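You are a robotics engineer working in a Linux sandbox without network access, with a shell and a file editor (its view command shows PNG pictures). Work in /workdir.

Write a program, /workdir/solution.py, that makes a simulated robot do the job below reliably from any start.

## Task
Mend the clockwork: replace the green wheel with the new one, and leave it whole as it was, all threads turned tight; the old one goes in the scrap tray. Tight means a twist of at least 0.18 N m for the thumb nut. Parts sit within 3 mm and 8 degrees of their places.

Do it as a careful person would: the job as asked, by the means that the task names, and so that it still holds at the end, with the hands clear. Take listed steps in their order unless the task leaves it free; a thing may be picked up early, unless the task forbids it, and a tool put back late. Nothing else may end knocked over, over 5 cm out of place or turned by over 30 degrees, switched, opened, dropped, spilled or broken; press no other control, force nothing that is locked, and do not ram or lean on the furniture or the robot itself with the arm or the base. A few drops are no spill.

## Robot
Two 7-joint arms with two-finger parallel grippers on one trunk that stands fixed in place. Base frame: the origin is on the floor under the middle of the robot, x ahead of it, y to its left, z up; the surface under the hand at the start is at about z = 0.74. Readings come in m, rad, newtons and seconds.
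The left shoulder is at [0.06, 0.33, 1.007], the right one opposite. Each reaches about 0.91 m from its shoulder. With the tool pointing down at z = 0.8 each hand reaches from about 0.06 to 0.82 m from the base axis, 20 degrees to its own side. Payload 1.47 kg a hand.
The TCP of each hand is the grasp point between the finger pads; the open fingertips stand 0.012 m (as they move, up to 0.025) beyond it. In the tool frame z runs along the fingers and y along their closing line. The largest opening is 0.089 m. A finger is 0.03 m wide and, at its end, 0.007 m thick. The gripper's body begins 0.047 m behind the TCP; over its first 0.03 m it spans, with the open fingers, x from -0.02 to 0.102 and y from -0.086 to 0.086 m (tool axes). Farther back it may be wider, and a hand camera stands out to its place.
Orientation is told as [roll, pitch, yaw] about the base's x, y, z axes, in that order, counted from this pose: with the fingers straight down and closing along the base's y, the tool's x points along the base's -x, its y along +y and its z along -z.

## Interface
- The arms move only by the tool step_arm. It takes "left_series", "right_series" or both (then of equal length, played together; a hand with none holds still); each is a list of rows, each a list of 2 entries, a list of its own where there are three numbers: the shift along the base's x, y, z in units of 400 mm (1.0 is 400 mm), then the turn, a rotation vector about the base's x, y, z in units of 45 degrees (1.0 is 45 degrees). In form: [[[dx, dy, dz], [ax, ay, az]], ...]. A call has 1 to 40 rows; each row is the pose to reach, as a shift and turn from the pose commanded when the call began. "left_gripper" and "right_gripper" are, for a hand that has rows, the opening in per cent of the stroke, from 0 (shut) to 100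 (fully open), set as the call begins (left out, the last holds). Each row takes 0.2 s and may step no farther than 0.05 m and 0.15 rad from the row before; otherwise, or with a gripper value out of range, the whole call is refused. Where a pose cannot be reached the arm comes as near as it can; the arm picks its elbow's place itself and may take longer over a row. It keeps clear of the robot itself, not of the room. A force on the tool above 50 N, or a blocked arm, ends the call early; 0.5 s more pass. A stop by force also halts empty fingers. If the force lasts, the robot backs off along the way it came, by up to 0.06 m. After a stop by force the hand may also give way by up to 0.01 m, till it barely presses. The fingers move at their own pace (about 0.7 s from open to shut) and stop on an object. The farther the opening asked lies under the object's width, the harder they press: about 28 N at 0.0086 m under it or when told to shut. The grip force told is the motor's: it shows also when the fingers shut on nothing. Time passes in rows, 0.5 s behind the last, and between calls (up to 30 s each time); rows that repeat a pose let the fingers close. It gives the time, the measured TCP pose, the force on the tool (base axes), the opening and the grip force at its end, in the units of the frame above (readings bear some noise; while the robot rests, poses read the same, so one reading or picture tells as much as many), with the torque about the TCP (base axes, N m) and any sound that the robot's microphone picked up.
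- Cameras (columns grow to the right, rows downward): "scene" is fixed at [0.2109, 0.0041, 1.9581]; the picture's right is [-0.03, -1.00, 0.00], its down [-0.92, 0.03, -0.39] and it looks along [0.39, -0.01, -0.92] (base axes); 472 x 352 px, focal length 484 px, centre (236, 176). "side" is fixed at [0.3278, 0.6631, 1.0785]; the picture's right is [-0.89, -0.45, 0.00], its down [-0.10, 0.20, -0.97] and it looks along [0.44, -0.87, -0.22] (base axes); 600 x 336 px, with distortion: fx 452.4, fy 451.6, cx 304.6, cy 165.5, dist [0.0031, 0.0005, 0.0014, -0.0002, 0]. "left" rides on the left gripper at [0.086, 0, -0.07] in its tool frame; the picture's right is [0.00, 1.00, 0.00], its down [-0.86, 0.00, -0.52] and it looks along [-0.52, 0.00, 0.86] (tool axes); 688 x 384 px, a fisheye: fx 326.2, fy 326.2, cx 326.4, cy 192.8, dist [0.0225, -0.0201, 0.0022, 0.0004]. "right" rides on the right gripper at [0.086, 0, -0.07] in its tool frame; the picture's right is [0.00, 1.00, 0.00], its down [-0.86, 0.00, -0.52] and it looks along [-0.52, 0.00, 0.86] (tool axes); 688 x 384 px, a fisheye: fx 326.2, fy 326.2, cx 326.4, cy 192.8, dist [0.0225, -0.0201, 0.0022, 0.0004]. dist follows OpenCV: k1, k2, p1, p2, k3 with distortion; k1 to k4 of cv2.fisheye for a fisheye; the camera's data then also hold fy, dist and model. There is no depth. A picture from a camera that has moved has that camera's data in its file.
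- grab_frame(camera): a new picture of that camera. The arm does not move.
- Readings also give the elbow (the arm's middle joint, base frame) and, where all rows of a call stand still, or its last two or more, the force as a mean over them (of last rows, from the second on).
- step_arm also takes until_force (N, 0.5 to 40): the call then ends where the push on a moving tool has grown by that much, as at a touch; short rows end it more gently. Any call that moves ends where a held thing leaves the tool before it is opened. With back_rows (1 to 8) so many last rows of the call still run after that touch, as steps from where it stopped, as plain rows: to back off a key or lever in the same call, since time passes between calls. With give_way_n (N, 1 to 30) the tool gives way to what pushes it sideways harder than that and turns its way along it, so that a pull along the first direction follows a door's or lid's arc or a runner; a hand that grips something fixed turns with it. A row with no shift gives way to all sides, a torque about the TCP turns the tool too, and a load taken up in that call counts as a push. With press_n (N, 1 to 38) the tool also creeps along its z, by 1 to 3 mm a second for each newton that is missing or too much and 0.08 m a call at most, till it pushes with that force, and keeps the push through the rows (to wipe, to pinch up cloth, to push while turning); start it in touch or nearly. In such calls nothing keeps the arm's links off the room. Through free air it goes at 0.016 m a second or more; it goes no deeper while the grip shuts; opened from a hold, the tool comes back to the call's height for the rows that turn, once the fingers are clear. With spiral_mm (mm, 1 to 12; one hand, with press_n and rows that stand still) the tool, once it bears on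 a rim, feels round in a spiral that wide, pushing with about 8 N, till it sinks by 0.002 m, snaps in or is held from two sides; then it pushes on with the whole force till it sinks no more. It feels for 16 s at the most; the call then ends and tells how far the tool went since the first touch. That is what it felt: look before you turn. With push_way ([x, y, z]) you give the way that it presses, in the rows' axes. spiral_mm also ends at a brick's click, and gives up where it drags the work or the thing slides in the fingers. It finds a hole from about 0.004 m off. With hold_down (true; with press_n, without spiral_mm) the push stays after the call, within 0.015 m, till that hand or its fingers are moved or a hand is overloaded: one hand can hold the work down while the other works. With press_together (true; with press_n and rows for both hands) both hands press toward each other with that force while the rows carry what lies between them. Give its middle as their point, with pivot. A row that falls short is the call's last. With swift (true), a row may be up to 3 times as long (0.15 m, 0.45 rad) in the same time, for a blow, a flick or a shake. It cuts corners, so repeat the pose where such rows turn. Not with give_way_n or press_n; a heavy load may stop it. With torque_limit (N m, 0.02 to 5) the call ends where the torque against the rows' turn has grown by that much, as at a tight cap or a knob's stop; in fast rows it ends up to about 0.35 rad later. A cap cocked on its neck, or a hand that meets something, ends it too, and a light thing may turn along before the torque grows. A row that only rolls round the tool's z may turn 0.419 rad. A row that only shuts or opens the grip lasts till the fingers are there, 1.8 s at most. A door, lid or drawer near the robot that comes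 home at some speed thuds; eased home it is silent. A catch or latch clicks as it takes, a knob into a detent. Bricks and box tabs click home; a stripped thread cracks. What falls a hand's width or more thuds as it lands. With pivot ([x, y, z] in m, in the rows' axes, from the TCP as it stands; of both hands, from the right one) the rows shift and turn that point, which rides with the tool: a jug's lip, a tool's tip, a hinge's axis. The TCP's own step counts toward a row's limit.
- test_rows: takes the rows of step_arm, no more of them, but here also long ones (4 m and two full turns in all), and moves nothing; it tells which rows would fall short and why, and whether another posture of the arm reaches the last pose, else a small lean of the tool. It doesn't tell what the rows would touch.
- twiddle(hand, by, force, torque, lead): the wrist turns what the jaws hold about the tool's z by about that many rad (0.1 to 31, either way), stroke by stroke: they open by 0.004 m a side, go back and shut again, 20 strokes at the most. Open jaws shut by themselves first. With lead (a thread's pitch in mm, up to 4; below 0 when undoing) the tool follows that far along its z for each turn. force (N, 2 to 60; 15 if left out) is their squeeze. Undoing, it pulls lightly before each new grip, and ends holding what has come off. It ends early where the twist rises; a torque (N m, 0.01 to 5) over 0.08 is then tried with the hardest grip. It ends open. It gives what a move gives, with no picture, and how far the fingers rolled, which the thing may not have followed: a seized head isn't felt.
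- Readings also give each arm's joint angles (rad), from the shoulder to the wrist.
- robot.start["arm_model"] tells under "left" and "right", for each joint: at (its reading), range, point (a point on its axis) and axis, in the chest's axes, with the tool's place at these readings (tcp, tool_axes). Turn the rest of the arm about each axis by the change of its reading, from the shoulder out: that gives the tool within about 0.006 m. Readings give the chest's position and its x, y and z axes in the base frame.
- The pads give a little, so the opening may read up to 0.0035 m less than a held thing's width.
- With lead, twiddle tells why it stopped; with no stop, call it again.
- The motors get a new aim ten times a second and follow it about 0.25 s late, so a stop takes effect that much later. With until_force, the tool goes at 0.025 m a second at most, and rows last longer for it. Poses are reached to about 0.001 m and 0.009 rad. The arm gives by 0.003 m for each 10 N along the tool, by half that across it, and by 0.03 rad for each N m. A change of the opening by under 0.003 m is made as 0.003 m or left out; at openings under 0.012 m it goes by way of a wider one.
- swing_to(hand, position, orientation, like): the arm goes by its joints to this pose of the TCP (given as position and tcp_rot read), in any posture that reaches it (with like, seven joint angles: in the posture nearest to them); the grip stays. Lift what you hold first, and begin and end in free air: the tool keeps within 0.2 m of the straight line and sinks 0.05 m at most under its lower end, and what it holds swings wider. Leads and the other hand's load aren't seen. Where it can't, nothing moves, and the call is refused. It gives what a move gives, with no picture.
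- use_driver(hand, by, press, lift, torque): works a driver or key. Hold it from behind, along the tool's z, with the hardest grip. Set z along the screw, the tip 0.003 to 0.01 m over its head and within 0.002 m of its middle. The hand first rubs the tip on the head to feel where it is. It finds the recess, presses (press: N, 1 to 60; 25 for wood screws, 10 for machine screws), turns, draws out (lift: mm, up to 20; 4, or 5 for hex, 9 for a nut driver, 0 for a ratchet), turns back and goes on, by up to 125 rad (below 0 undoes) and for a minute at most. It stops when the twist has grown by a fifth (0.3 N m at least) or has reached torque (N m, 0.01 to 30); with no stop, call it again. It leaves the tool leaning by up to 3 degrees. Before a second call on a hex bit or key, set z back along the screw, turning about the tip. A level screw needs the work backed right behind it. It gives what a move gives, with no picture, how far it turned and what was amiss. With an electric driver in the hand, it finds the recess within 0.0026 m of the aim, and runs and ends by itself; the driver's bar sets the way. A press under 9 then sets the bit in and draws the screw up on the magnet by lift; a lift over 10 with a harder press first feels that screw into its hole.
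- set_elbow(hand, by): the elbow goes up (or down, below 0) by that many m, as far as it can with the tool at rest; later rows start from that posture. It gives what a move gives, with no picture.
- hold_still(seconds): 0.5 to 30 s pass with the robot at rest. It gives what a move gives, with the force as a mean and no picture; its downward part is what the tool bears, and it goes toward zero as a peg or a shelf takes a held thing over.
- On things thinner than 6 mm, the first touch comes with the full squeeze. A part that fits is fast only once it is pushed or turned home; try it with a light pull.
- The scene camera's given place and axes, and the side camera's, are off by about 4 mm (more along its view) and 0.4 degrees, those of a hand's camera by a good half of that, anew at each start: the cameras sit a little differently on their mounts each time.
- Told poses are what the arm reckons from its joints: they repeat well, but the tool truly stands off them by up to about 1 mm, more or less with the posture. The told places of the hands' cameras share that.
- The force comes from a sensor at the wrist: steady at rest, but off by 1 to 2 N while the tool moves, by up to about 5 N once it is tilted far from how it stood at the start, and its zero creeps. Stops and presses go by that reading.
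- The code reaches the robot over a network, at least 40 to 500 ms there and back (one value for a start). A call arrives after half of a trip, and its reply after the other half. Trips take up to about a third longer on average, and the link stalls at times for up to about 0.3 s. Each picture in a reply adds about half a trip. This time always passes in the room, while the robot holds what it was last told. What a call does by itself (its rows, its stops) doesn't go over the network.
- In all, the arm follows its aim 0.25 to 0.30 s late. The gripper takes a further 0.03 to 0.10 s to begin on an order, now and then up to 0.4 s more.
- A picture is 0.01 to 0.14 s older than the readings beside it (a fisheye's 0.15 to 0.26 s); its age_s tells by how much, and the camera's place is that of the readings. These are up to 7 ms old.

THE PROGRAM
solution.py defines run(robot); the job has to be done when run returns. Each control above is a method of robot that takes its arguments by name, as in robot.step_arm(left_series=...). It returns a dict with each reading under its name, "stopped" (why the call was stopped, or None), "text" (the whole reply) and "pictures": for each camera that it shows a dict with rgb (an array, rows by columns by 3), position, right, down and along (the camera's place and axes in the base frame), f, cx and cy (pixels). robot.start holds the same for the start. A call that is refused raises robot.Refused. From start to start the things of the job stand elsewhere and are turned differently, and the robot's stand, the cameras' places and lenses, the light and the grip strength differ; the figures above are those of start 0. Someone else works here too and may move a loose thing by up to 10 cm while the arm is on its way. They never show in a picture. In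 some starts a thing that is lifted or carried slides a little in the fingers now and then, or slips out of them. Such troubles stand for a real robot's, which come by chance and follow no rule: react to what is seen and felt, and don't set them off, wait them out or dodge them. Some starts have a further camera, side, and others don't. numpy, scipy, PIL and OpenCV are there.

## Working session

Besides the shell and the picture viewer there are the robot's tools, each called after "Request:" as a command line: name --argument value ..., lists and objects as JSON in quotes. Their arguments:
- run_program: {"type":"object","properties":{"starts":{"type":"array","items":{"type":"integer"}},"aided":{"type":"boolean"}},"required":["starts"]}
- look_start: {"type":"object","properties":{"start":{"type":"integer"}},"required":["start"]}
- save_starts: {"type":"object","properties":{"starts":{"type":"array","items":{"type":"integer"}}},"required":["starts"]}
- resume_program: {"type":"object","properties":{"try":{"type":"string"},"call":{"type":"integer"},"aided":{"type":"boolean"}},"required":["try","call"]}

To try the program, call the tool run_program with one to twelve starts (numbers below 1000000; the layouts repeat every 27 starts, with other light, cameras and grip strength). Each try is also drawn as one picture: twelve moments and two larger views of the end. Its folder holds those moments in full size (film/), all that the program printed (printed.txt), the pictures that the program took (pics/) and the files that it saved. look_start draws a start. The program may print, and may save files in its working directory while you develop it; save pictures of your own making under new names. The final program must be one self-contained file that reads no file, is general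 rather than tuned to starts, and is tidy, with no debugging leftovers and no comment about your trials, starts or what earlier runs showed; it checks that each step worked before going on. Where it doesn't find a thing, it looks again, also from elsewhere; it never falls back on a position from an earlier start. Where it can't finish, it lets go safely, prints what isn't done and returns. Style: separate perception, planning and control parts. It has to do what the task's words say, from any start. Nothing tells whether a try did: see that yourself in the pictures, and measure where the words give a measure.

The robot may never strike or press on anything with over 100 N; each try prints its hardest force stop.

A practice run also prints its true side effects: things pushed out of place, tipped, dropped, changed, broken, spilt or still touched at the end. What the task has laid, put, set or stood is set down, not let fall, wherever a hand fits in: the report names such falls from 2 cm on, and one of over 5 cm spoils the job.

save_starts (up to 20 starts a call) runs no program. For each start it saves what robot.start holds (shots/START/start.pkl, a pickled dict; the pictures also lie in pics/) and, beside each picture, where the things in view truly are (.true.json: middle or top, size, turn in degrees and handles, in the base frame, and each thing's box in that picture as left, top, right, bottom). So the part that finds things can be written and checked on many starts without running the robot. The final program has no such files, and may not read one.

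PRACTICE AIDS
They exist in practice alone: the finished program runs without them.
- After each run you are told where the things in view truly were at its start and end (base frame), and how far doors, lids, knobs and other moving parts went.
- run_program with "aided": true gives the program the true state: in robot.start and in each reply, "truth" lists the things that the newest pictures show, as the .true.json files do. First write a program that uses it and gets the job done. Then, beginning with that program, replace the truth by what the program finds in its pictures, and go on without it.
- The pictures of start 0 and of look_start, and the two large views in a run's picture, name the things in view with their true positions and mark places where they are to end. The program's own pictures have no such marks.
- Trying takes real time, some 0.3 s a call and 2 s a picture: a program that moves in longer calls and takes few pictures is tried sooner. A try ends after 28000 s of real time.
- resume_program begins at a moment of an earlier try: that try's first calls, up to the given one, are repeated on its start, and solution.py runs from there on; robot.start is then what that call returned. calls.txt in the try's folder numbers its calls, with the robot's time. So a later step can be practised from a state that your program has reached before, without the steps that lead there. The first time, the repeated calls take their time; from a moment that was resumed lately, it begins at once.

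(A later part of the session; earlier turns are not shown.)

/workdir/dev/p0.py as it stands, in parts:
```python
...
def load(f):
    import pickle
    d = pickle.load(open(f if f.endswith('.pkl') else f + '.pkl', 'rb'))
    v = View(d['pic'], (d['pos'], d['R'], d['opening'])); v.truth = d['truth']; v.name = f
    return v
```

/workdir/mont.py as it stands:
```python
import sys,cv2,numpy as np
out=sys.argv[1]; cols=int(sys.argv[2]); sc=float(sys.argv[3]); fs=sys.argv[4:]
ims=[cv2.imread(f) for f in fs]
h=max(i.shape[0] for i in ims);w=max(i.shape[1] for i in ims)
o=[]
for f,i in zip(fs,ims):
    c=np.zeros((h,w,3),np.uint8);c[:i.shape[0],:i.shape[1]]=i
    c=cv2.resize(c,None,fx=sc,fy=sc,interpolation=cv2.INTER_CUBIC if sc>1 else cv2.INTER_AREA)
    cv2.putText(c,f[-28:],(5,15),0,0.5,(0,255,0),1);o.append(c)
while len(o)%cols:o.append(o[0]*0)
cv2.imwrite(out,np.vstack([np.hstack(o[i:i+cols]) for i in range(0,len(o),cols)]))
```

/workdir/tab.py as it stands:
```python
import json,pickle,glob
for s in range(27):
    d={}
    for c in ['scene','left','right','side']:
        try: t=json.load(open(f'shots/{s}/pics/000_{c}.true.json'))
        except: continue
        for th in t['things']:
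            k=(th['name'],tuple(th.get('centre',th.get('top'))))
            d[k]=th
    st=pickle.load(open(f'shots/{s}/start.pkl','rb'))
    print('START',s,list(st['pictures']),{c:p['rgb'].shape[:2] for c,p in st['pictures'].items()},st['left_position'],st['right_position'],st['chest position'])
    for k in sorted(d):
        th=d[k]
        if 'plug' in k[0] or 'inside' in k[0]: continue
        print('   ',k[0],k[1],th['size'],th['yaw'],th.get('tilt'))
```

```bash
cd /workdir; ls; ls dev runs; cat dev/base.py; cat dev/p0.py
```

```text
dev
m1.png
m2.png
m3.png
mont.py
pics
runs
shots
solution.py
start0
t1.py
t2.py
tab.py
dev:
base.py
e1.py
e2.py
e3.py
e4.py
e5.py
e6.py
e7.py
p0.py
p1.py

runs:
003_start0
004_start0
005_start0
006_start0
007_start0
008_start0
009_start1
009_start17
009_start2
009_start3
009_start5
009_start8
import numpy as np, cv2, pickle, json, time
from scipy.spatial.transform import Rotation as Rot
R0=np.diag([-1.,1,-1])
def rot(roll=0,pitch=0,yaw=0): return Rot.from_euler('xyz',[roll,pitch,yaw]).as_matrix()@R0
class St: last=None
class Arm:
    def __init__(s,robot,side):
        s.r=robot; s.side=side; St.last=St.last or robot.start; s.sg=1 if side=='left' else -1; s.sync()
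    def sync(s):
        s.p=s.pos(); s.R=s.ori()
    def pos(s): return np.array(St.last[s.side+'_position'])
    def ori(s): return rot(*St.last[s.side+'_tcp_rot'])
    def g(s,k): return St.last.get(s.side+'_'+k)
    def j7(s): return s.g('joint angles')[6]
    def show(s,tag=''):
        l=St.last
        ex={a:b for a,b in l.items() if not a.startswith(('left','right','chest')) and a not in('text','truth','pictures','t','arm_model') and b is not None}
        print(tag,s.side[0],'t',l['t'],'p',s.g('position'),'rot',s.g('tcp_rot'),'F',s.g('mean force') or s.g('wrist_force'),'M',s.g('moment'),'op',s.g('opening'),'gf',s.g('gripper_force'),'j7',s.j7(),ex)
    def rows(s,d,rv,n,grip=None,hold=0,**kw):
        d=np.array(d,float);rv=np.array(rv,float)
        rows=[[list(d*k/n/0.4),list(rv*k/n/(np.pi/4))] for k in range(1,n+1)]
        rows+= [rows[-1]]*hold
        a={s.side+'_series':rows}
        if grip is not None: a[s.side+'_gripper']=grip
        St.last=s.r.step_arm(**a,**kw)
        s.p=s.p+d;s.R=Rot.from_rotvec(rv).as_matrix()@s.R
        if St.last['stopped'] or 'press_n' in kw: s.sync()
        return St.last
    def move(s,p=None,R=None,grip=None,step=0.045,rstep=0.14,hold=0,**kw):
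        p=s.p if p is None else np.array(p,float); R=s.R if R is None else R
        d=p-s.p; rv=Rot.from_matrix(R@s.R.T).as_rotvec()
        n=max(1,int(np.ceil(max(np.linalg.norm(d)/step,np.linalg.norm(rv)/rstep))))
        return s.rows(d,rv,n,grip,hold,**kw)
    def servo(s,p,R):
        for i in range(3):
            e=np.array(p)-s.pos(); rv=Rot.from_matrix(R@s.ori().T).as_rotvec()
            if np.linalg.norm(e)<0.00025 and np.linalg.norm(rv)<0.004: break
            s.rows(e,rv,1)
    def roll(s,a,dz=0,rs=0.41,**kw):
        return s.rows([0,0,dz],[0,0,a],int(np.ceil(abs(a)/rs)),**kw)
    def roll_to(s,j,**kw): return s.roll((j-s.j7())*s.sg,**kw)
    def grip(s,g,n=1): return s.rows([0,0,0],[0,0,0],n,grip=g)
    def pic(s,name,cam=None):
        cam=cam or s.side
        r=s.r.grab_frame(camera=cam); p=r['pictures'][cam]
        pickle.dump(dict(pic=p,pos=s.pos(),R=s.ori(),opening=s.g('opening'),truth=r.get('truth'),side=s.side),open(name+'.pkl','wb'))
        cv2.imwrite(name+'.png',p['rgb'][...,::-1]); s.truth=r.get('truth'); return p
    def tr(s,*names):
        for t in s.truth or []:
            if t['name'] in names: print('   T',t['name'],t['centre'],t['yaw'],t['tilt'],t['foot_top_z'])
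import copy
import cv2
import numpy as np
from scipy.spatial.transform import Rotation

def unit(v):
    v = np.asarray(v, float)
    return v / np.maximum(np.linalg.norm(v, axis=-1, keepdims=True), 1e-12)

def turn(rotvec):
    return Rotation.from_rotvec(rotvec).as_matrix()

def about_z(angle):
    return turn([0.0, 0.0, angle])

class View:
    def __init__(self, pic, tool=None):
        self.rgb = pic["rgb"].astype(np.float32)
        self.size = self.rgb.shape[1::-1]
        self.told_origin = np.array(pic["position"], float)
        u, _, vt = np.linalg.svd(np.array([pic["right"], pic["down"], pic["along"]], float).T)
        self.told_axes = u @ vt
        self.origin, self.axes = self.told_origin, self.told_axes
        self.focal = np.array([pic["f"], pic.get("fy", pic["f"])])
        self.centre = np.array([pic["cx"], pic["cy"]]) - 0.5
        self.fisheye = pic.get("model") == "fisheye"
        self.dist = np.array(pic.get("dist", np.zeros(5)), float)
        self.tool = tool
    def mounted(self, m):
        o = copy.copy(self)
        o.origin = self.told_origin + self.told_axes @ m[:3]
        o.axes = self.told_axes @ turn(m[3:])
        return o
    def project(self, points):
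        q = (np.asarray(points) - self.origin) @ self.axes
        r = np.hypot(q[..., 0], q[..., 1]) + 1e-12
        if self.fisheye:
            a = np.arctan2(r, q[..., 2]); s = a * a; k = self.dist
            scale = a * (1 + s * (k[0] + s * (k[1] + s * (k[2] + s * k[3])))) / r
        else:
            z = np.maximum(q[..., 2], 1e-3); s = (r / z) ** 2
            scale = (1 + s * (self.dist[0] + s * self.dist[1])) / z
        return q[..., :2] * scale[..., None] * self.focal + self.centre
    def ortho(self, c, half, z, res):
        n = int(round(half / res)); g = np.arange(-n, n + 1) * res
        X, Y = np.meshgrid(c[0] + g, c[1] + g, indexing="ij")
        uv = self.project(np.stack([X, Y, np.full_like(X, z)], -1)).astype(np.float32)
        return cv2.remap(self.rgb, uv[..., 0], uv[..., 1], cv2.INTER_CUBIC)
def load(f):
    import pickle
    d = pickle.load(open(f if f.endswith('.pkl') else f + '.pkl', 'rb'))
    v = View(d['pic'], (d['pos'], d['R'], d['opening'])); v.truth = d['truth']; v.name = f
    return v
```

```bash
cd /workdir; cat dev/p1.py; cat t2.py; python3 tab.py | head -40
```

```text
from p0 import *
from scipy.ndimage import gaussian_filter1d
LUMA=(0.45,0.4,0.15); BLUE=(0.0,0.15,0.85); ANY=(0,0,0)
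class Edges:
    def __init__(s, at, along, out, tone, tag=''):
        s.at=np.asarray(at,float); n=len(s.at)
        s.along=np.broadcast_to(along,(n,3)).astype(float); s.out=np.broadcast_to(out,(n,3)).astype(float); s.tone=np.broadcast_to(tone,(n,3)).astype(float)
        s.tag=np.broadcast_to(np.array(tag,object),(n,))
    def __getitem__(s,m): return Edges(s.at[m],s.along[m],s.out[m],s.tone[m],s.tag[m])
def join(*e): return Edges(*[np.concatenate([getattr(x,k) for x in e]) for k in('at','along','out','tone','tag')])
def ring(c,r,n,tone,tag=''):
    a=(np.arange(n)+.5)*2*np.pi/n; out=np.c_[np.cos(a),np.sin(a),0*a]
    return Edges(np.array(c)+r*out,np.c_[-out[:,1],out[:,0],0*a],out,tone,tag)
def line(a,b,n,out,tone,tag=''):
    a=np.array(a,float);b=np.array(b,float)
    return Edges(a+np.linspace(0,1,n)[:,None]*(b-a),unit(b-a),out,tone,tag)
def blocked(eye,pts,lo,hi):
    d=pts-eye; d=np.where(np.abs(d)<1e-9,1e-9,d)
    a=(np.array(lo)-eye)/d; b=(np.array(hi)-eye)/d
    t0=np.minimum(a,b).max(-1); t1=np.maximum(a,b).min(-1)
    return (t0<t1)&(t0<0.995)&(t1>0)
def tip(op): return np.interp(op,[0,0.011,0.027,0.04,0.053,0.089],[0.024,0.0247,0.0249,0.024,0.022,0.012])
def clear(v,pts,margin=3):
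    uv=v.project(pts); w,h=v.size
    ok=(uv[...,0]>margin)&(uv[...,0]<w-1-margin)&(uv[...,1]>margin)&(uv[...,1]<h-1-margin)
    ok&=np.linalg.norm(uv-v.centre,axis=-1)<(335 if v.fisheye else 1e4)
    if v.tool is not None:
        p,R,op=v.tool; eye=(v.origin-p)@R; q=(pts-p)@R; t=tip(op)
        for sg in(1,-1):
            for x,y0,y1,z0,z1 in((0.0162,-0.0007,0.0085,-0.05,0.0012),(0.0162,0.001,0.0165,-0.05,-0.010),(0.0175,0.001,0.08,-0.09,-0.034)):
                ys=sorted((sg*(op/2+y0),sg*(op/2+y1)))
                ok&=~blocked(eye,q,(-x,ys[0],t+z0),(x,ys[1],t+z1))
    return ok
def frame2d(v,e,R,t):
    P=e.at@R.T+t; uv=v.project(P)
    T=unit(v.project(P+1e-4*e.along@R.T)-uv); N=np.c_[-T[:,1],T[:,0]]
    N*=np.where(((v.project(P+1e-4*e.out@R.T)-uv)*N).sum(1)<0,-1,1)[:,None]
    return uv,T,N
def measure(v,e,R,t,span):
    uv,T,N=frame2d(v,e,R,t)
    s=np.arange(-span-3,span+3.01,0.5); 
    prof=0
    for k in(-1.2,0,1.2):
        q=(uv[:,None]+s[None,:,None]*N[:,None]+k*T[:,None]).astype(np.float32)
        prof=prof+cv2.remap(v.rgb,q[...,0],q[...,1],cv2.INTER_LINEAR,borderMode=cv2.BORDER_REPLICATE)/3
    g=gaussian_filter1d(prof,1.6,axis=1,order=1)*2
    signed=np.abs(e.tone).sum(1)>0
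    m=np.where(signed[:,None],(g*e.tone[:,None]).sum(2),np.linalg.norm(g,axis=2)/1.4)
    peak=(m[:,1:-1]>=m[:,:-2])&(m[:,1:-1]>m[:,2:])&(np.abs(s[1:-1])<=span)
    sc=np.where(peak,np.maximum(m[:,1:-1],0)*np.exp(-0.5*(s[1:-1]/(0.7*span))**2),0)
    i=sc.argmax(1)+1; r=np.arange(len(i)); a,b,c=m[r,i-1],m[r,i],m[r,i+1]
    d=s[i]+0.25*(a-c)/np.minimum(a-2*b+c,-1e-6)
    level=0.025*np.median(v.rgb[::8,::8,1])
    w=np.where(sc.max(1)>0,b**2/(b**2+level**2),0)
    return uv+np.where(w>0,d,0)[:,None]*N,N,w
def align(views,scene,x0,sigma,spans,dbg=None):
    """scene(x,k) -> view,R,t,edges(callable eye)"""
    x=np.array(x0,float); x0=x.copy(); sigma=np.array(sigma,float)
    for span in spans:
        obs=[]
        for k in range(len(views)):
            v,R,t,model=scene(x,k); e,keep=model((v.origin-t)@R); keep=keep&clear(v,e.at@R.T+t)
            if keep.sum()>0: obs.append((k,keep,e[keep],*measure(v,e[keep],R,t,span)))
        def res(x):
            o=[]
            for k,keep,e,uv,N,w in obs:
                v,R,t,model=scene(x,k); at=model((v.origin-t)@R)[0].at[keep]
                o.append(((v.project(at@R.T+t)-uv)*N).sum(1))
            return np.concatenate(o)
        W=np.concatenate([o[-1] for o in obs]); r=res(x)
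        J=np.array([(res(x+1e-5*d)-r)/1e-5 for d in np.eye(len(x))]).T
        dx=np.zeros(len(x)); c=max(0.5,span/5)
        for it in range(8):
            w=W/(1+((r+J@dx)/(c*(3 if it<2 else 1)))**2)
            H=J.T@(J*w[:,None])+np.diag(1/sigma**2)
            dx=-np.linalg.solve(H,J.T@(w*r)+(x-x0)/sigma**2)
        x=x+dx; r=r+J@dx
    tags=np.concatenate([o[2].tag for o in obs])
    return x,dict(r=r,W=W,tags=tags,obs=obs,H=H,q=float((W*(np.abs(r)<1.0)).mean()))
def draw(v,obs,scale=3,R=None,t=None):
    im=cv2.resize(v.rgb[...,::-1].astype(np.uint8),None,fx=scale,fy=scale,interpolation=cv2.INTER_CUBIC)
    k,keep,e,uv,N,w=obs
    for p,ww in zip(uv,w): cv2.circle(im,tuple(((p+.5)*scale).astype(int)),1,(0,255,0) if ww>.5 else (0,0,255),-1)
    if R is not None:
        for p in v.project(e.at@R.T+t): cv2.circle(im,tuple(((p+.5)*scale).astype(int)),1,(255,255,0),-1)
    return im
import sys; sys.path.insert(0,'dev')
from p1 import *
neg=lambda t:tuple(-x for x in t)
G0=dict(x0=-0.045,x1=0.105,y=0.098,pz=0.026,dx=0.06,dy=0,dz=0.043,dr=0.029,hr=0.003,h1=-0.034,h2=0.038,ny=0.081,nr=0.003)
def clock(g,bridge=True):
    def model(eye):
        z=g['pz']
        e=join(line((g['x0'],-.09,z),(g['x0'],.09,z),40,(-1,0,0),neg(LUMA),'front'),line((g['x1'],-.09,z),(g['x1'],.09,z),40,(1,0,0),neg(LUMA),'back'),
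          line((-.04,g['y'],z),(.1,g['y'],z),30,(0,1,0),neg(LUMA),'left'),line((-.04,-g['y'],z),(.1,-g['y'],z),30,(0,-1,0),neg(LUMA),'right'))
        d=eye-e.at; keep=(d*e.out).sum(1)/d[:,2]>-0.35
        dial=ring((g['dx'],g['dy'],g['dz']),g['dr'],70,neg(BLUE),'dial')
        e=join(e,dial); keep=np.r_[keep,np.ones(70,bool)]
        keep&=~blocked(eye,e.at,(-.014,-.097,0.06),(.014,.097,0.09))&~blocked(eye,e.at,(-.027,-.06,0.03),(.027,.07,0.055))
        for y in(-1,1): keep&=~blocked(eye,e.at,(-.008,y*.081-.008,0.03),(.008,y*.081+.008,0.07))
        keep&=(e.tag=='dial')|~blocked(eye,e.at,(.028,-.085,0.03),(.1,.032,0.06))
        if bridge:
            h=join(*[ring((0,y,0.073),g['hr'],12,LUMA,'hole') for y in(g['h1'],0,g['h2'])],*[ring((0,y*g['ny'],0.088),g['nr'],12,LUMA,'nut') for y in(1,-1)])
            k=~blocked(eye,h.at,(-.008,.008,0.073),(.008,.030,0.087))
            e=join(e,h);keep=np.r_[keep,k]
        return e,keep
    return model
if __name__=='__main__':
    keys=list(G0)
    sets=[(['runs/003_start0/a%d'%i for i in (0,1,2,3,4,5,6,8,9)],(0.655,0.055))]
    for s,c in((2,(.605,.005)),(3,(.555,-.045)),(5,(.655,.055)),(17,(.655,-.045))):
        for h in('left','right'): sets.append((['runs/009_start%d/%s_%s'%(s,h,k) for k in('k0','k1','k2','k3')],c))
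    for fs,c in sets:
        views=[load(f) for f in fs]
        def scene(x,k): return views[k].mounted(x[4:10]),about_z(x[3]),x[:3],clock(dict(zip(keys,x[10:])))
        x0=np.r_[c,0.74,0,np.zeros(6),[G0[k] for k in keys]]
        sg=np.r_[[.002,.002,1e-4,.01],[.003]*3,[.006]*3,[.002 if k not in('ny','pz') else 1e-5 for k in keys]]
        x,i=align(views,scene,x0,sg,(10,6,4,3,2,2))
        np.set_printoptions(precision=2,suppress=True,linewidth=200)
        print(fs[0],'q %.2f'%i['q'],(x-x0)[:10]*1e3); print('    ',{k:round(float(v)*1e3,2) for k,v in zip(keys,x[10:])})
        print('    ',{t:'%.2f'%np.median(np.abs(i['r'][i['tags']==t])) for t in set(i['tags'])})
        if 'start0' in fs[0]:
            ims=[draw(scene(x,o[0])[0],o,1.4) for o in i['obs'][1:9]]
            cv2.imwrite('m1.png',np.vstack([np.hstack(ims[j:j+2]) for j in(0,2,6)]))
START 0 ['scene', 'right', 'left', 'side'] {'scene': (352, 472), 'right': (384, 688), 'left': (384, 688), 'side': (336, 600)} [0.4245, 0.1843, 1.0201] [0.4431, -0.1348, 1.0599] [-0.0001, -0.0001, 1.0068]
    clock bridge (0.655, 0.055, 0.817) [0.188, 0.02, 0.018] -90.0 0
    clock frame (0.685, 0.055, 0.782) [0.21, 0.164, 0.084] -90.0 0
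    green wheel (0.655, 0.055, 0.786) [0.052, 0.052, 0.041] -90.0 0
    new wheel (0.556, 0.083, 0.76) [0.052, 0.052, 0.041] -66.0 0
    scrap tray (0.71, -0.17, 0.751) [0.13, 0.13, 0.022] -90.0 0
    spring barrel (0.655, 0.093, 0.786) [0.06, 0.06, 0.041] -90.0 0
    steel wheel (0.655, 0.021, 0.786) [0.046, 0.046, 0.041] -90.0 0
    thumb nut (0.655, -0.026, 0.82) [0.026, 0.026, 0.015] -90.0 0
    thumb nut (0.655, 0.136, 0.82) [0.026, 0.026, 0.015] -90.0 0
    wheel stand (0.67, 0.265, 0.756) [0.07, 0.15, 0.032] -90.0 0
START 1 ['scene', 'right', 'left', 'side'] {'scene': (352, 472), 'right': (384, 688), 'left': (384, 688), 'side': (336, 600)} [0.3401, 0.6165, 0.9862] [0.4381, -0.1484, 0.9885] [-0.0, 0.0002, 1.0071]
    clock bridge (0.655, 0.055, 0.817) [0.188, 0.02, 0.018] -90.0 0
    clock frame (0.685, 0.055, 0.782) [0.21, 0.164, 0.084] -90.0 0
    green wheel (0.655, 0.055, 0.786) [0.052, 0.052, 0.041] -90.0 0
    new wheel (0.668, 0.347, 0.76) [0.052, 0.052, 0.041] -36.0 0
    scrap tray (0.71, -0.17, 0.751) [0.13, 0.13, 0.022] -90.0 0
    spring barrel (0.655, 0.093, 0.786) [0.06, 0.06, 0.041] -90.0 0
    steel wheel (0.655, 0.021, 0.786) [0.046, 0.046, 0.041] -90.0 0
    thumb nut (0.655, -0.026, 0.82) [0.026, 0.026, 0.015] -90.0 0
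    thumb nut (0.655, 0.136, 0.82) [0.026, 0.026, 0.015] -90.0 0
START 2 ['scene', 'right', 'left', 'side'] {'scene': (352, 472), 'right': (384, 688), 'left': (384, 688), 'side': (336, 600)} [0.4152, 0.2031, 1.0134] [0.4111, -0.2135, 1.0801] [0.0, 0.0001, 1.007]
    clock bridge (0.605, 0.005, 0.817) [0.188, 0.02, 0.018] -90.0 0
    clock frame (0.635, 0.005, 0.782) [0.21, 0.164, 0.084] -90.0 0
    green wheel (0.605, 0.005, 0.786) [0.052, 0.052, 0.041] -90.0 0
    new wheel (0.604, 0.189, 0.772) [0.052, 0.052, 0.041] -71.0 0
    scrap tray (0.66, -0.22, 0.751) [0.13, 0.13, 0.022] -90.0 0
    spring barrel (0.605, 0.043, 0.786) [0.06, 0.06, 0.041] -90.0 0
    steel wheel (0.605, -0.029, 0.786) [0.046, 0.046, 0.041] -90.0 0
    thumb nut (0.605, -0.076, 0.82) [0.026, 0.026, 0.015] -90.0 0
    thumb nut (0.605, 0.086, 0.82) [0.026, 0.026, 0.015] -90.0 0
    wheel stand (0.608, 0.188, 0.756) [0.07, 0.15, 0.032] -105.0 0
START 3 ['scene', 'right', 'left', 'side'] {'scene': (352, 472), 'right': (384, 688), 'left': (384, 688), 'side': (336, 600)} [0.4532, 0.0944, 1.0096] [0.4053, -0.2237, 1.0608] [0.0001, 0.0001, 1.0069]
    clock bridge (0.555, -0.045, 0.817) [0.188, 0.02, 0.018] -90.0 0
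    clock frame (0.585, -0.045, 0.782) [0.21, 0.164, 0.084] -90.0 0
    clock leaflet (0.797, 0.065, 0.873) [0.42, 0.193, 0.265] -93.0 0
    green wheel (0.555, -0.045, 0.786) [0.052, 0.052, 0.041] -90.0 0
    new wheel (0.433, 0.088, 0.76) [0.052, 0.052, 0.041] -150.0 0
    scrap tray (0.61, -0.27, 0.751) [0.13, 0.13, 0.022] -90.0 0
    spring barrel (0.555, -0.007, 0.786) [0.06, 0.06, 0.041] -90.0 0Traceback (most recent call last):
  File "/workdir/tab.py", line 15, in <module>
    print('   ',k[0],k[1],th['size'],th['yaw'],th.get('tilt'))
    ~~~~~^^^^^^^^^^^^^^^^^^^^^^^^^^^^^^^^^^^^^^^^^^^^^^^^^^^^^
BrokenPipeError: [Errno 32] Broken pipe
```

```bash
cd /workdir; cat > tab2.py <<'E'
import json,glob,pickle,numpy as np
for s in range(27):
    T={}
    for f in glob.glob('shots/%d/pics/*.true.json'%s):
        d=json.load(open(f))
        for t in (d if isinstance(d,list) else d.get('things',d)):
            T[t['name']]=t
    st=pickle.load(open('shots/%d/start.pkl'%s,'rb'))
    g=lambda n:(T[n].get('centre') or T[n].get('middle')) if n in T else None
    c=g('clock bridge')
    print(s,'clk',c[:2],T['clock bridge']['yaw'],'new',g('new wheel'),'stand',g('wheel stand') and g('wheel stand')[:2],T.get('wheel stand',{}).get('yaw'),'tray',g('scrap tray')[:2],'side' in st['pictures'],'L',np.round(st['left_position'],2),'R',np.round(st['right_position'],2))
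E
python3 tab2.py; python3 mont.py m1.png 3 1.0 shots/{1,3,8,13,17,21}/pics/*scene.png
```

```text
0 clk [0.655, 0.055] -90.0 new [0.556, 0.083, 0.76] stand [0.67, 0.265] -90.0 tray [0.71, -0.17] True L [0.42 0.18 1.02] R [ 0.44 -0.13  1.06]
1 clk [0.655, 0.055] -90.0 new [0.668, 0.347, 0.76] stand None None tray [0.71, -0.17] True L [0.34 0.62 0.99] R [ 0.44 -0.15  0.99]
2 clk [0.605, 0.005] -90.0 new [0.604, 0.189, 0.772] stand [0.608, 0.188] -105.0 tray [0.66, -0.22] True L [0.42 0.2  1.01] R [ 0.41 -0.21  1.08]
3 clk [0.555, -0.045] -90.0 new [0.433, 0.088, 0.76] stand [0.548, 0.128] -96.0 tray [0.61, -0.27] True L [0.45 0.09 1.01] R [ 0.41 -0.22  1.06]
4 clk [0.605, 0.155] -90.0 new [0.513, 0.321, 0.76] stand [0.577, 0.411] -57.0 tray [0.66, -0.07] True L [0.39 0.26 1.07] R [ 0.46 -0.07  1.03]
5 clk [0.655, 0.055] -90.0 new [0.609, 0.212, 0.772] stand [0.638, 0.252] -69.0 tray [0.71, -0.17] True L [0.57 0.32 1.01] R [ 0.42 -0.19  1.08]
6 clk [0.605, 0.005] -90.0 new [0.538, 0.217, 0.76] stand [0.62, 0.229] -81.0 tray [0.66, -0.22] True L [0.37 0.12 1.08] R [ 0.44 -0.23  1.08]
7 clk [0.605, 0.155] -90.0 new [0.7, 0.308, 0.76] stand None None tray [0.66, -0.07] True L [0.38 0.27 1.09] R [ 0.38 -0.09  1.06]
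8 clk [0.705, 0.155] -90.0 new [0.605, 0.073, 0.76] stand [0.72, 0.365] -90.0 tray [0.76, -0.07] True L [0.41 0.22 1.02] R [ 0.44 -0.13  1.05]
9 clk [0.605, 0.055] -90.0 new [0.562, 0.222, 0.76] stand [0.626, 0.316] -53.0 tray [0.66, -0.17] True L [0.41 0.22 1.08] R [ 0.43 -0.16  1.01]Traceback (most recent call last):
  File "/workdir/tab2.py", line 11, in <module>
    print(s,'clk',c[:2],T['clock bridge']['yaw'],'new',g('new wheel'),'stand',g('wheel stand') and g('wheel stand')[:2],T.get('wheel stand',{}).get('yaw'),'tray',g('scrap tray')[:2],'side' in st['pictures'],'L',np.round(st['left_position'],2),'R',np.round(st['right_position'],2))
                                                                                                                                                                  ~~~~~~~~~~~~~~~^^^^
TypeError: 'NoneType' object is not subscriptable
```

View /workdir/m1.png

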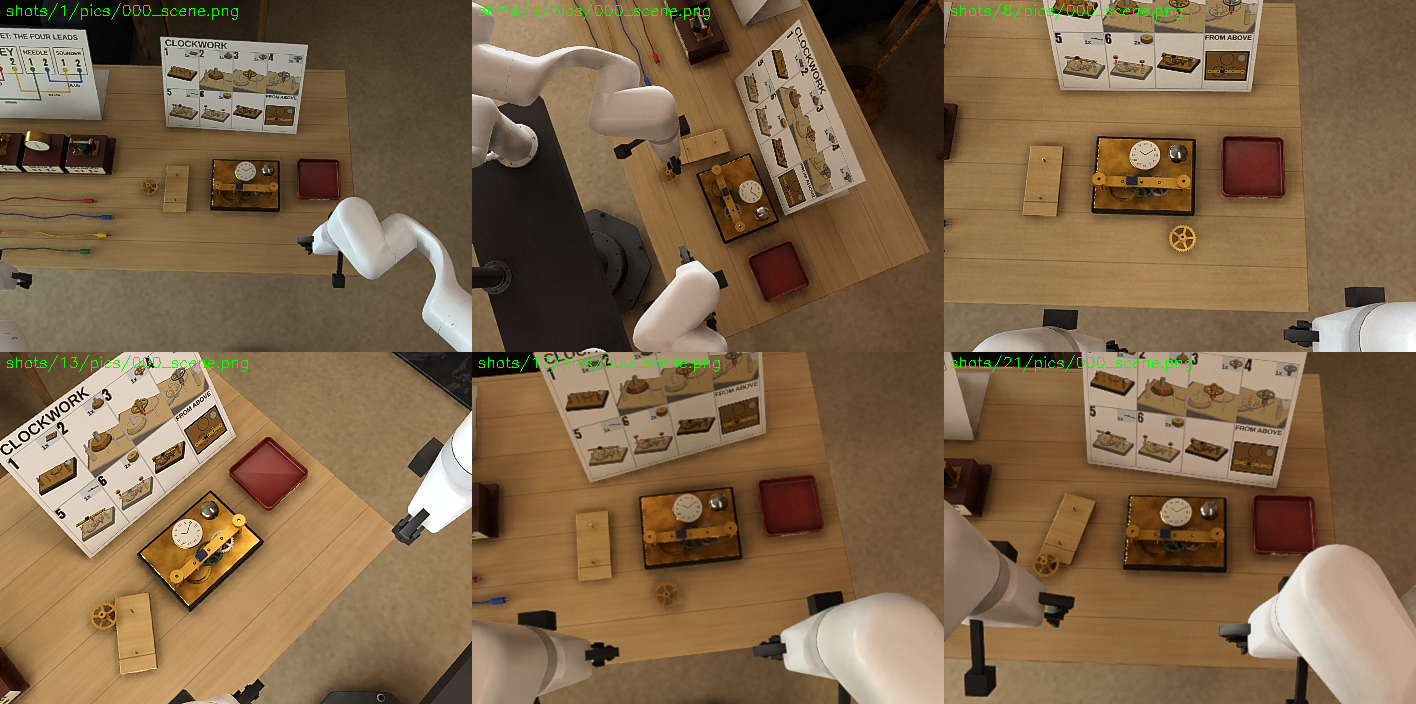

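```bash
cd /workdir; python3 - <<'E'
import re
s=open('tab2.py').read()
s=s.replace("    c=g('clock bridge')\n","    c=g('clock bridge') or [0,0]\n").replace("T['clock bridge']['yaw']","T.get('clock bridge',{}).get('yaw')").replace("g('scrap tray')[:2]","(g('scrap tray') or [0,0])[:2]")
open('tab2.py','w').write(s)
E
python3 tab2.py | tail -17; python3 mont.py m1.png 2 1.0 runs/009_start3/left_o0.png runs/009_start3/left_k1.png runs/007_start0/c10.png runs/007_start0/c3.png runs/007_start0/c14.png runs/007_start0/c6.png
```

```text
10 clk [0.655, 0.055] -90.0 new [0.53, 0.266, 0.76] stand [0.606, 0.262] -127.0 tray [0, 0] True L [0.43 0.17 1.02] R [ 0.42 -0.2   1.09]
11 clk [0.605, 0.055] -90.0 new [0.502, 0.131, 0.76] stand [0.62, 0.265] -90.0 tray [0.66, -0.17] True L [0.42 0.19 1.04] R [ 0.37 -0.13  1.08]
12 clk [0.655, 0.005] -90.0 new [0.549, 0.175, 0.76] stand [0.649, 0.184] -82.0 tray [0.71, -0.22] True L [0.44 0.16 1.03] R [ 0.4  -0.23  1.04]
13 clk [0.655, 0.005] -90.0 new [0.711, 0.235, 0.76] stand [0.649, 0.213] -124.0 tray [0.71, -0.22] True L [0.41 0.21 1.03] R [ 0.41 -0.21  1.07]
14 clk [0.555, 0.055] -90.0 new [0.612, 0.31, 0.76] stand [0.575, 0.246] -107.0 tray [0.61, -0.17] True L [0.41 0.21 1.08] R [ 0.38 -0.1   1.09]
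15 clk [0.655, 0.105] -90.0 new [0.602, 0.281, 0.76] stand [0.696, 0.275] -88.0 tray [0, 0] True L [0.38 0.26 1.07] R [ 0.38 -0.09  1.09]
16 clk [0.605, 0.055] -90.0 new [0.681, 0.309, 0.772] stand None None tray [0.66, -0.17] True L [0.41 0.22 1.09] R [ 0.42 -0.2   1.05]
17 clk [0.655, -0.045] -90.0 new [0.544, 0.017, 0.76] stand [0.67, 0.165] -90.0 tray [0.71, -0.27] True L [0.44 0.14 1.05] R [ 0.42 -0.19  1.07]
18 clk [0.555, 0.105] -90.0 new [0.51, 0.413, 0.76] stand [0.57, 0.315] -90.0 tray [0.61, -0.12] True L [0.4  0.23 1.05] R [ 0.45 -0.12  1.03]
19 clk [0.605, 0.155] -90.0 new [0.493, 0.239, 0.76] stand [0.62, 0.365] -90.0 tray [0.66, -0.07] True L [0.55 0.33 1.03] R [ 0.38 -0.07  1.08]
20 clk [0.655, 0.055] -90.0 new [0.635, 0.34, 0.76] stand [0.67, 0.265] -90.0 tray [0.71, -0.17] True L [0.41 0.21 1.1 ] R [ 0.45 -0.13  1.02]
21 clk [0.655, -0.045] -90.0 new [0.604, 0.212, 0.76] stand [0.69, 0.181] -105.0 tray [0.71, -0.27] True L [0.44 0.15 1.06] R [ 0.42 -0.2   1.03]
22 clk [0.655, 0.005] -90.0 new [0.652, 0.215, 0.772] stand None None tray [0.71, -0.22] True L [0.43 0.18 1.08] R [ 0.42 -0.18  1.08]
23 clk [0.605, 0.005] -90.0 new [0.543, 0.2, 0.772] stand [0.488, 0.193] -115.0 tray [0.66, -0.22] True L [0.43 0.16 1.06] R [ 0.45 -0.25  1.06]
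24 clk [0.605, 0.105] -90.0 new [0.694, 0.299, 0.76] stand [0.624, 0.364] -94.0 tray [0.66, -0.12] True L [0.45 0.24 0.99] R [ 0.44 -0.15  1.  ]
25 clk [0.655, 0.005] -90.0 new [0.545, 0.241, 0.76] stand [0.67, 0.215] -90.0 tray [0, 0] True L [0.43 0.16 1.05] R [ 0.36 -0.16  1.09]
26 clk [0.555, 0.155] -90.0 new [0.523, 0.384, 0.772] stand [0.59, 0.412] -81.0 tray [0.61, -0.07] True L [0.4  0.23 1.05] R [ 0.46 -0.07  1.04]
```

View /workdir/m1.png

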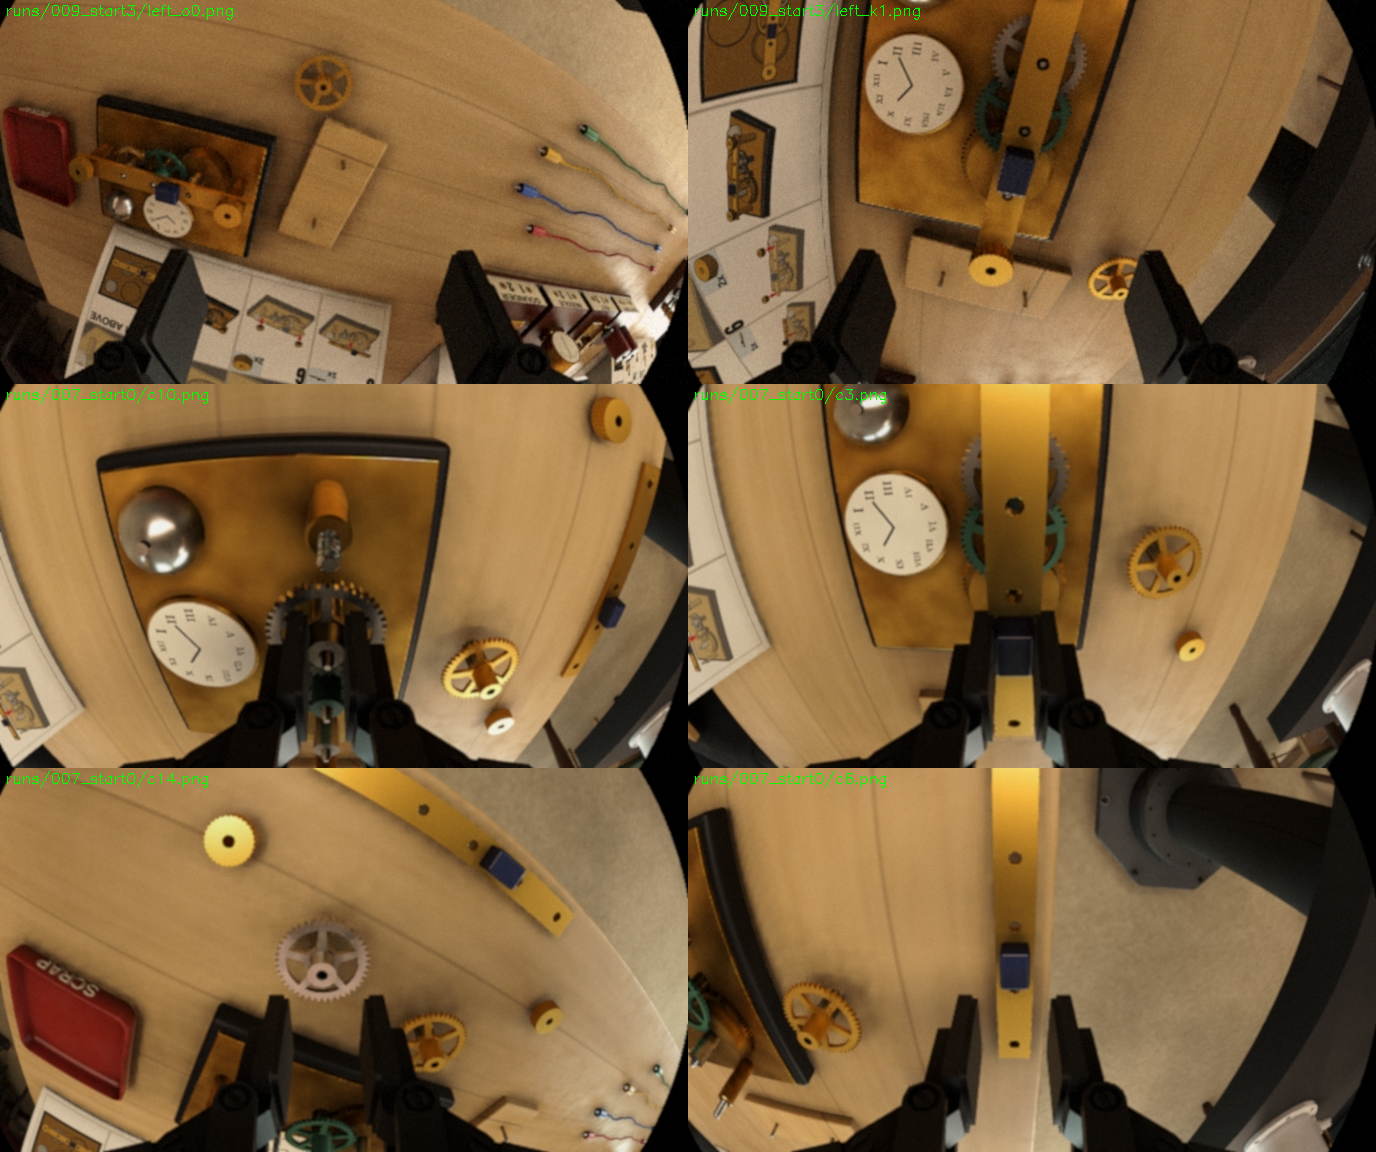

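```bash
cd /workdir; cat dev/e4.py; tail -12 runs/006_start0/printed.txt | cut -c1-260; tail -5 runs/006_start0/calls.txt | cut -c1-200
```

```text
def undo(A,xy,park,tag):
    x,y=xy
    A.move([x,y,0.90],rot(0,0,A.sg*0.6),grip=42)
    A.roll_to(-2.8*A.sg); A.show('wound')
    R=rot(0,0,A.g('tcp_rot')[2]); A.move([x,y,0.8405],R,step=0.02); A.servo([x,y,0.8405],R); A.show('at nut')
    tot=0
    for k in range(14):
        A.grip(0); A.show('gripped')
        try: A.roll(5.6,dz=0.0009)
        except A.r.Refused as e:
            print('refused',e); A.roll(5.6); A.rows([0,0,0.0009],[0,0,0],1)
        A.show('turned'); tot+=5.6
        if k>=7:
            A.rows([0,0,0.002],[0,0,0],1,hold=2); A.show('pull')
            if A.g('mean force')[2]>-2.5:
                print('off after',tot); break
            A.rows([0,0,-0.002],[0,0,0],1)
        A.grip(40); A.roll(-5.6); A.show('back')
    A.move(A.p+[0,0,0.05],step=0.015); A.pic(tag+'_held'); A.tr('thumb nut')
    A.roll_to(-2.4); R=rot(0,0,A.sg*0.5)
    A.move([*park,0.89],R); A.move([*park,0.785]); A.pic(tag+'_held2')
    A.move([*park,0.76],step=0.002,until_force=2); A.show('down')
    A.grip(50); A.move([*park,0.82]); A.pic(tag+'_parked'); A.tr('thumb nut'); A.move([*park,0.92])
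def run(robot):
    L=Arm(robot,'left'); R=Arm(robot,'right')
    undo(L,(0.655,0.136),(0.50,0.17),'nl')
    L.move([0.45,0.30,0.98])
    undo(R,(0.655,-0.026),(0.50,-0.08),'nr')
    R.move([0.42,-0.28,0.98])
gripped r t 160.9 p [0.6552, -0.0257, 0.8461] rot [-0.005, 0.0, 0.658] F [0.38, -0.25, -0.01] M [-0.03, -0.03, -0.01] op 0.0258 gf 27.8 j7 2.548 {}
turned r t 164.4 p [0.6553, -0.0254, 0.8467] rot [-0.004, -0.003, -0.023] F [0.2, -0.7, 0.2] M [0.02, 0.01, 0.02] op 0.0258 gf 28.0 j7 -2.789 {}
back r t 168.8 p [0.6551, -0.0253, 0.8464] rot [-0.002, 0.002, 0.66] F [0.6, 0.0, 0.1] M [0.0, 0.08, 0.01] op 0.0361 gf 0.2 j7 2.539 {}
gripped r t 169.8 p [0.6554, -0.0258, 0.8467] rot [-0.003, 0.002, 0.66] F [0.34, -0.06, 0.22] M [-0.01, 0.03, 0.0] op 0.0251 gf 28.7 j7 2.539 {}
turned r t 173.3 p [0.6553, -0.0254, 0.8478] rot [-0.004, 0.0, -0.017] F [-0.1, 0.0, 0.0] M [0.01, -0.02, 0.01] op 0.0251 gf 28.1 j7 -2.794 {}
pull r t 174.5 p [0.6553, -0.0254, 0.8495] rot [-0.006, 0.0, -0.021] F [0.09, 0.12, -0.45] M [-0.01, 0.02, 0.01] op 0.0251 gf 28.0 j7 -2.791 {}
off after 44.800000000000004
   T thumb nut [0.501, 0.171, 0.747] 16.0 0 [0.74, 0.755]
   T thumb nut [0.655, -0.026, 0.879] -43.0 0 [0.872, 0.887]
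down r t 182.5 p [0.5, -0.0796, 0.7677] rot [-0.004, -0.002, -0.496] F [0.2, 0.0, 0.5] M [-0.01, 0.02, 0.02] op 0.0251 gf 28.0 j7 -2.361 {'stopped': "stopped in row 12 (right hand): the force on the tool changed by as much as was asked; the commanded pose now 
   T thumb nut [0.501, 0.171, 0.747] 16.0 0 [0.74, 0.755]
   T thumb nut [0.5, -0.08, 0.747] -70.0 0 [0.74, 0.755]
92 183.5 s step_arm
93 184.5 s step_arm
94 184.6 s grab_frame
95 185.9 s step_arm
96 187.5 s step_arm
```

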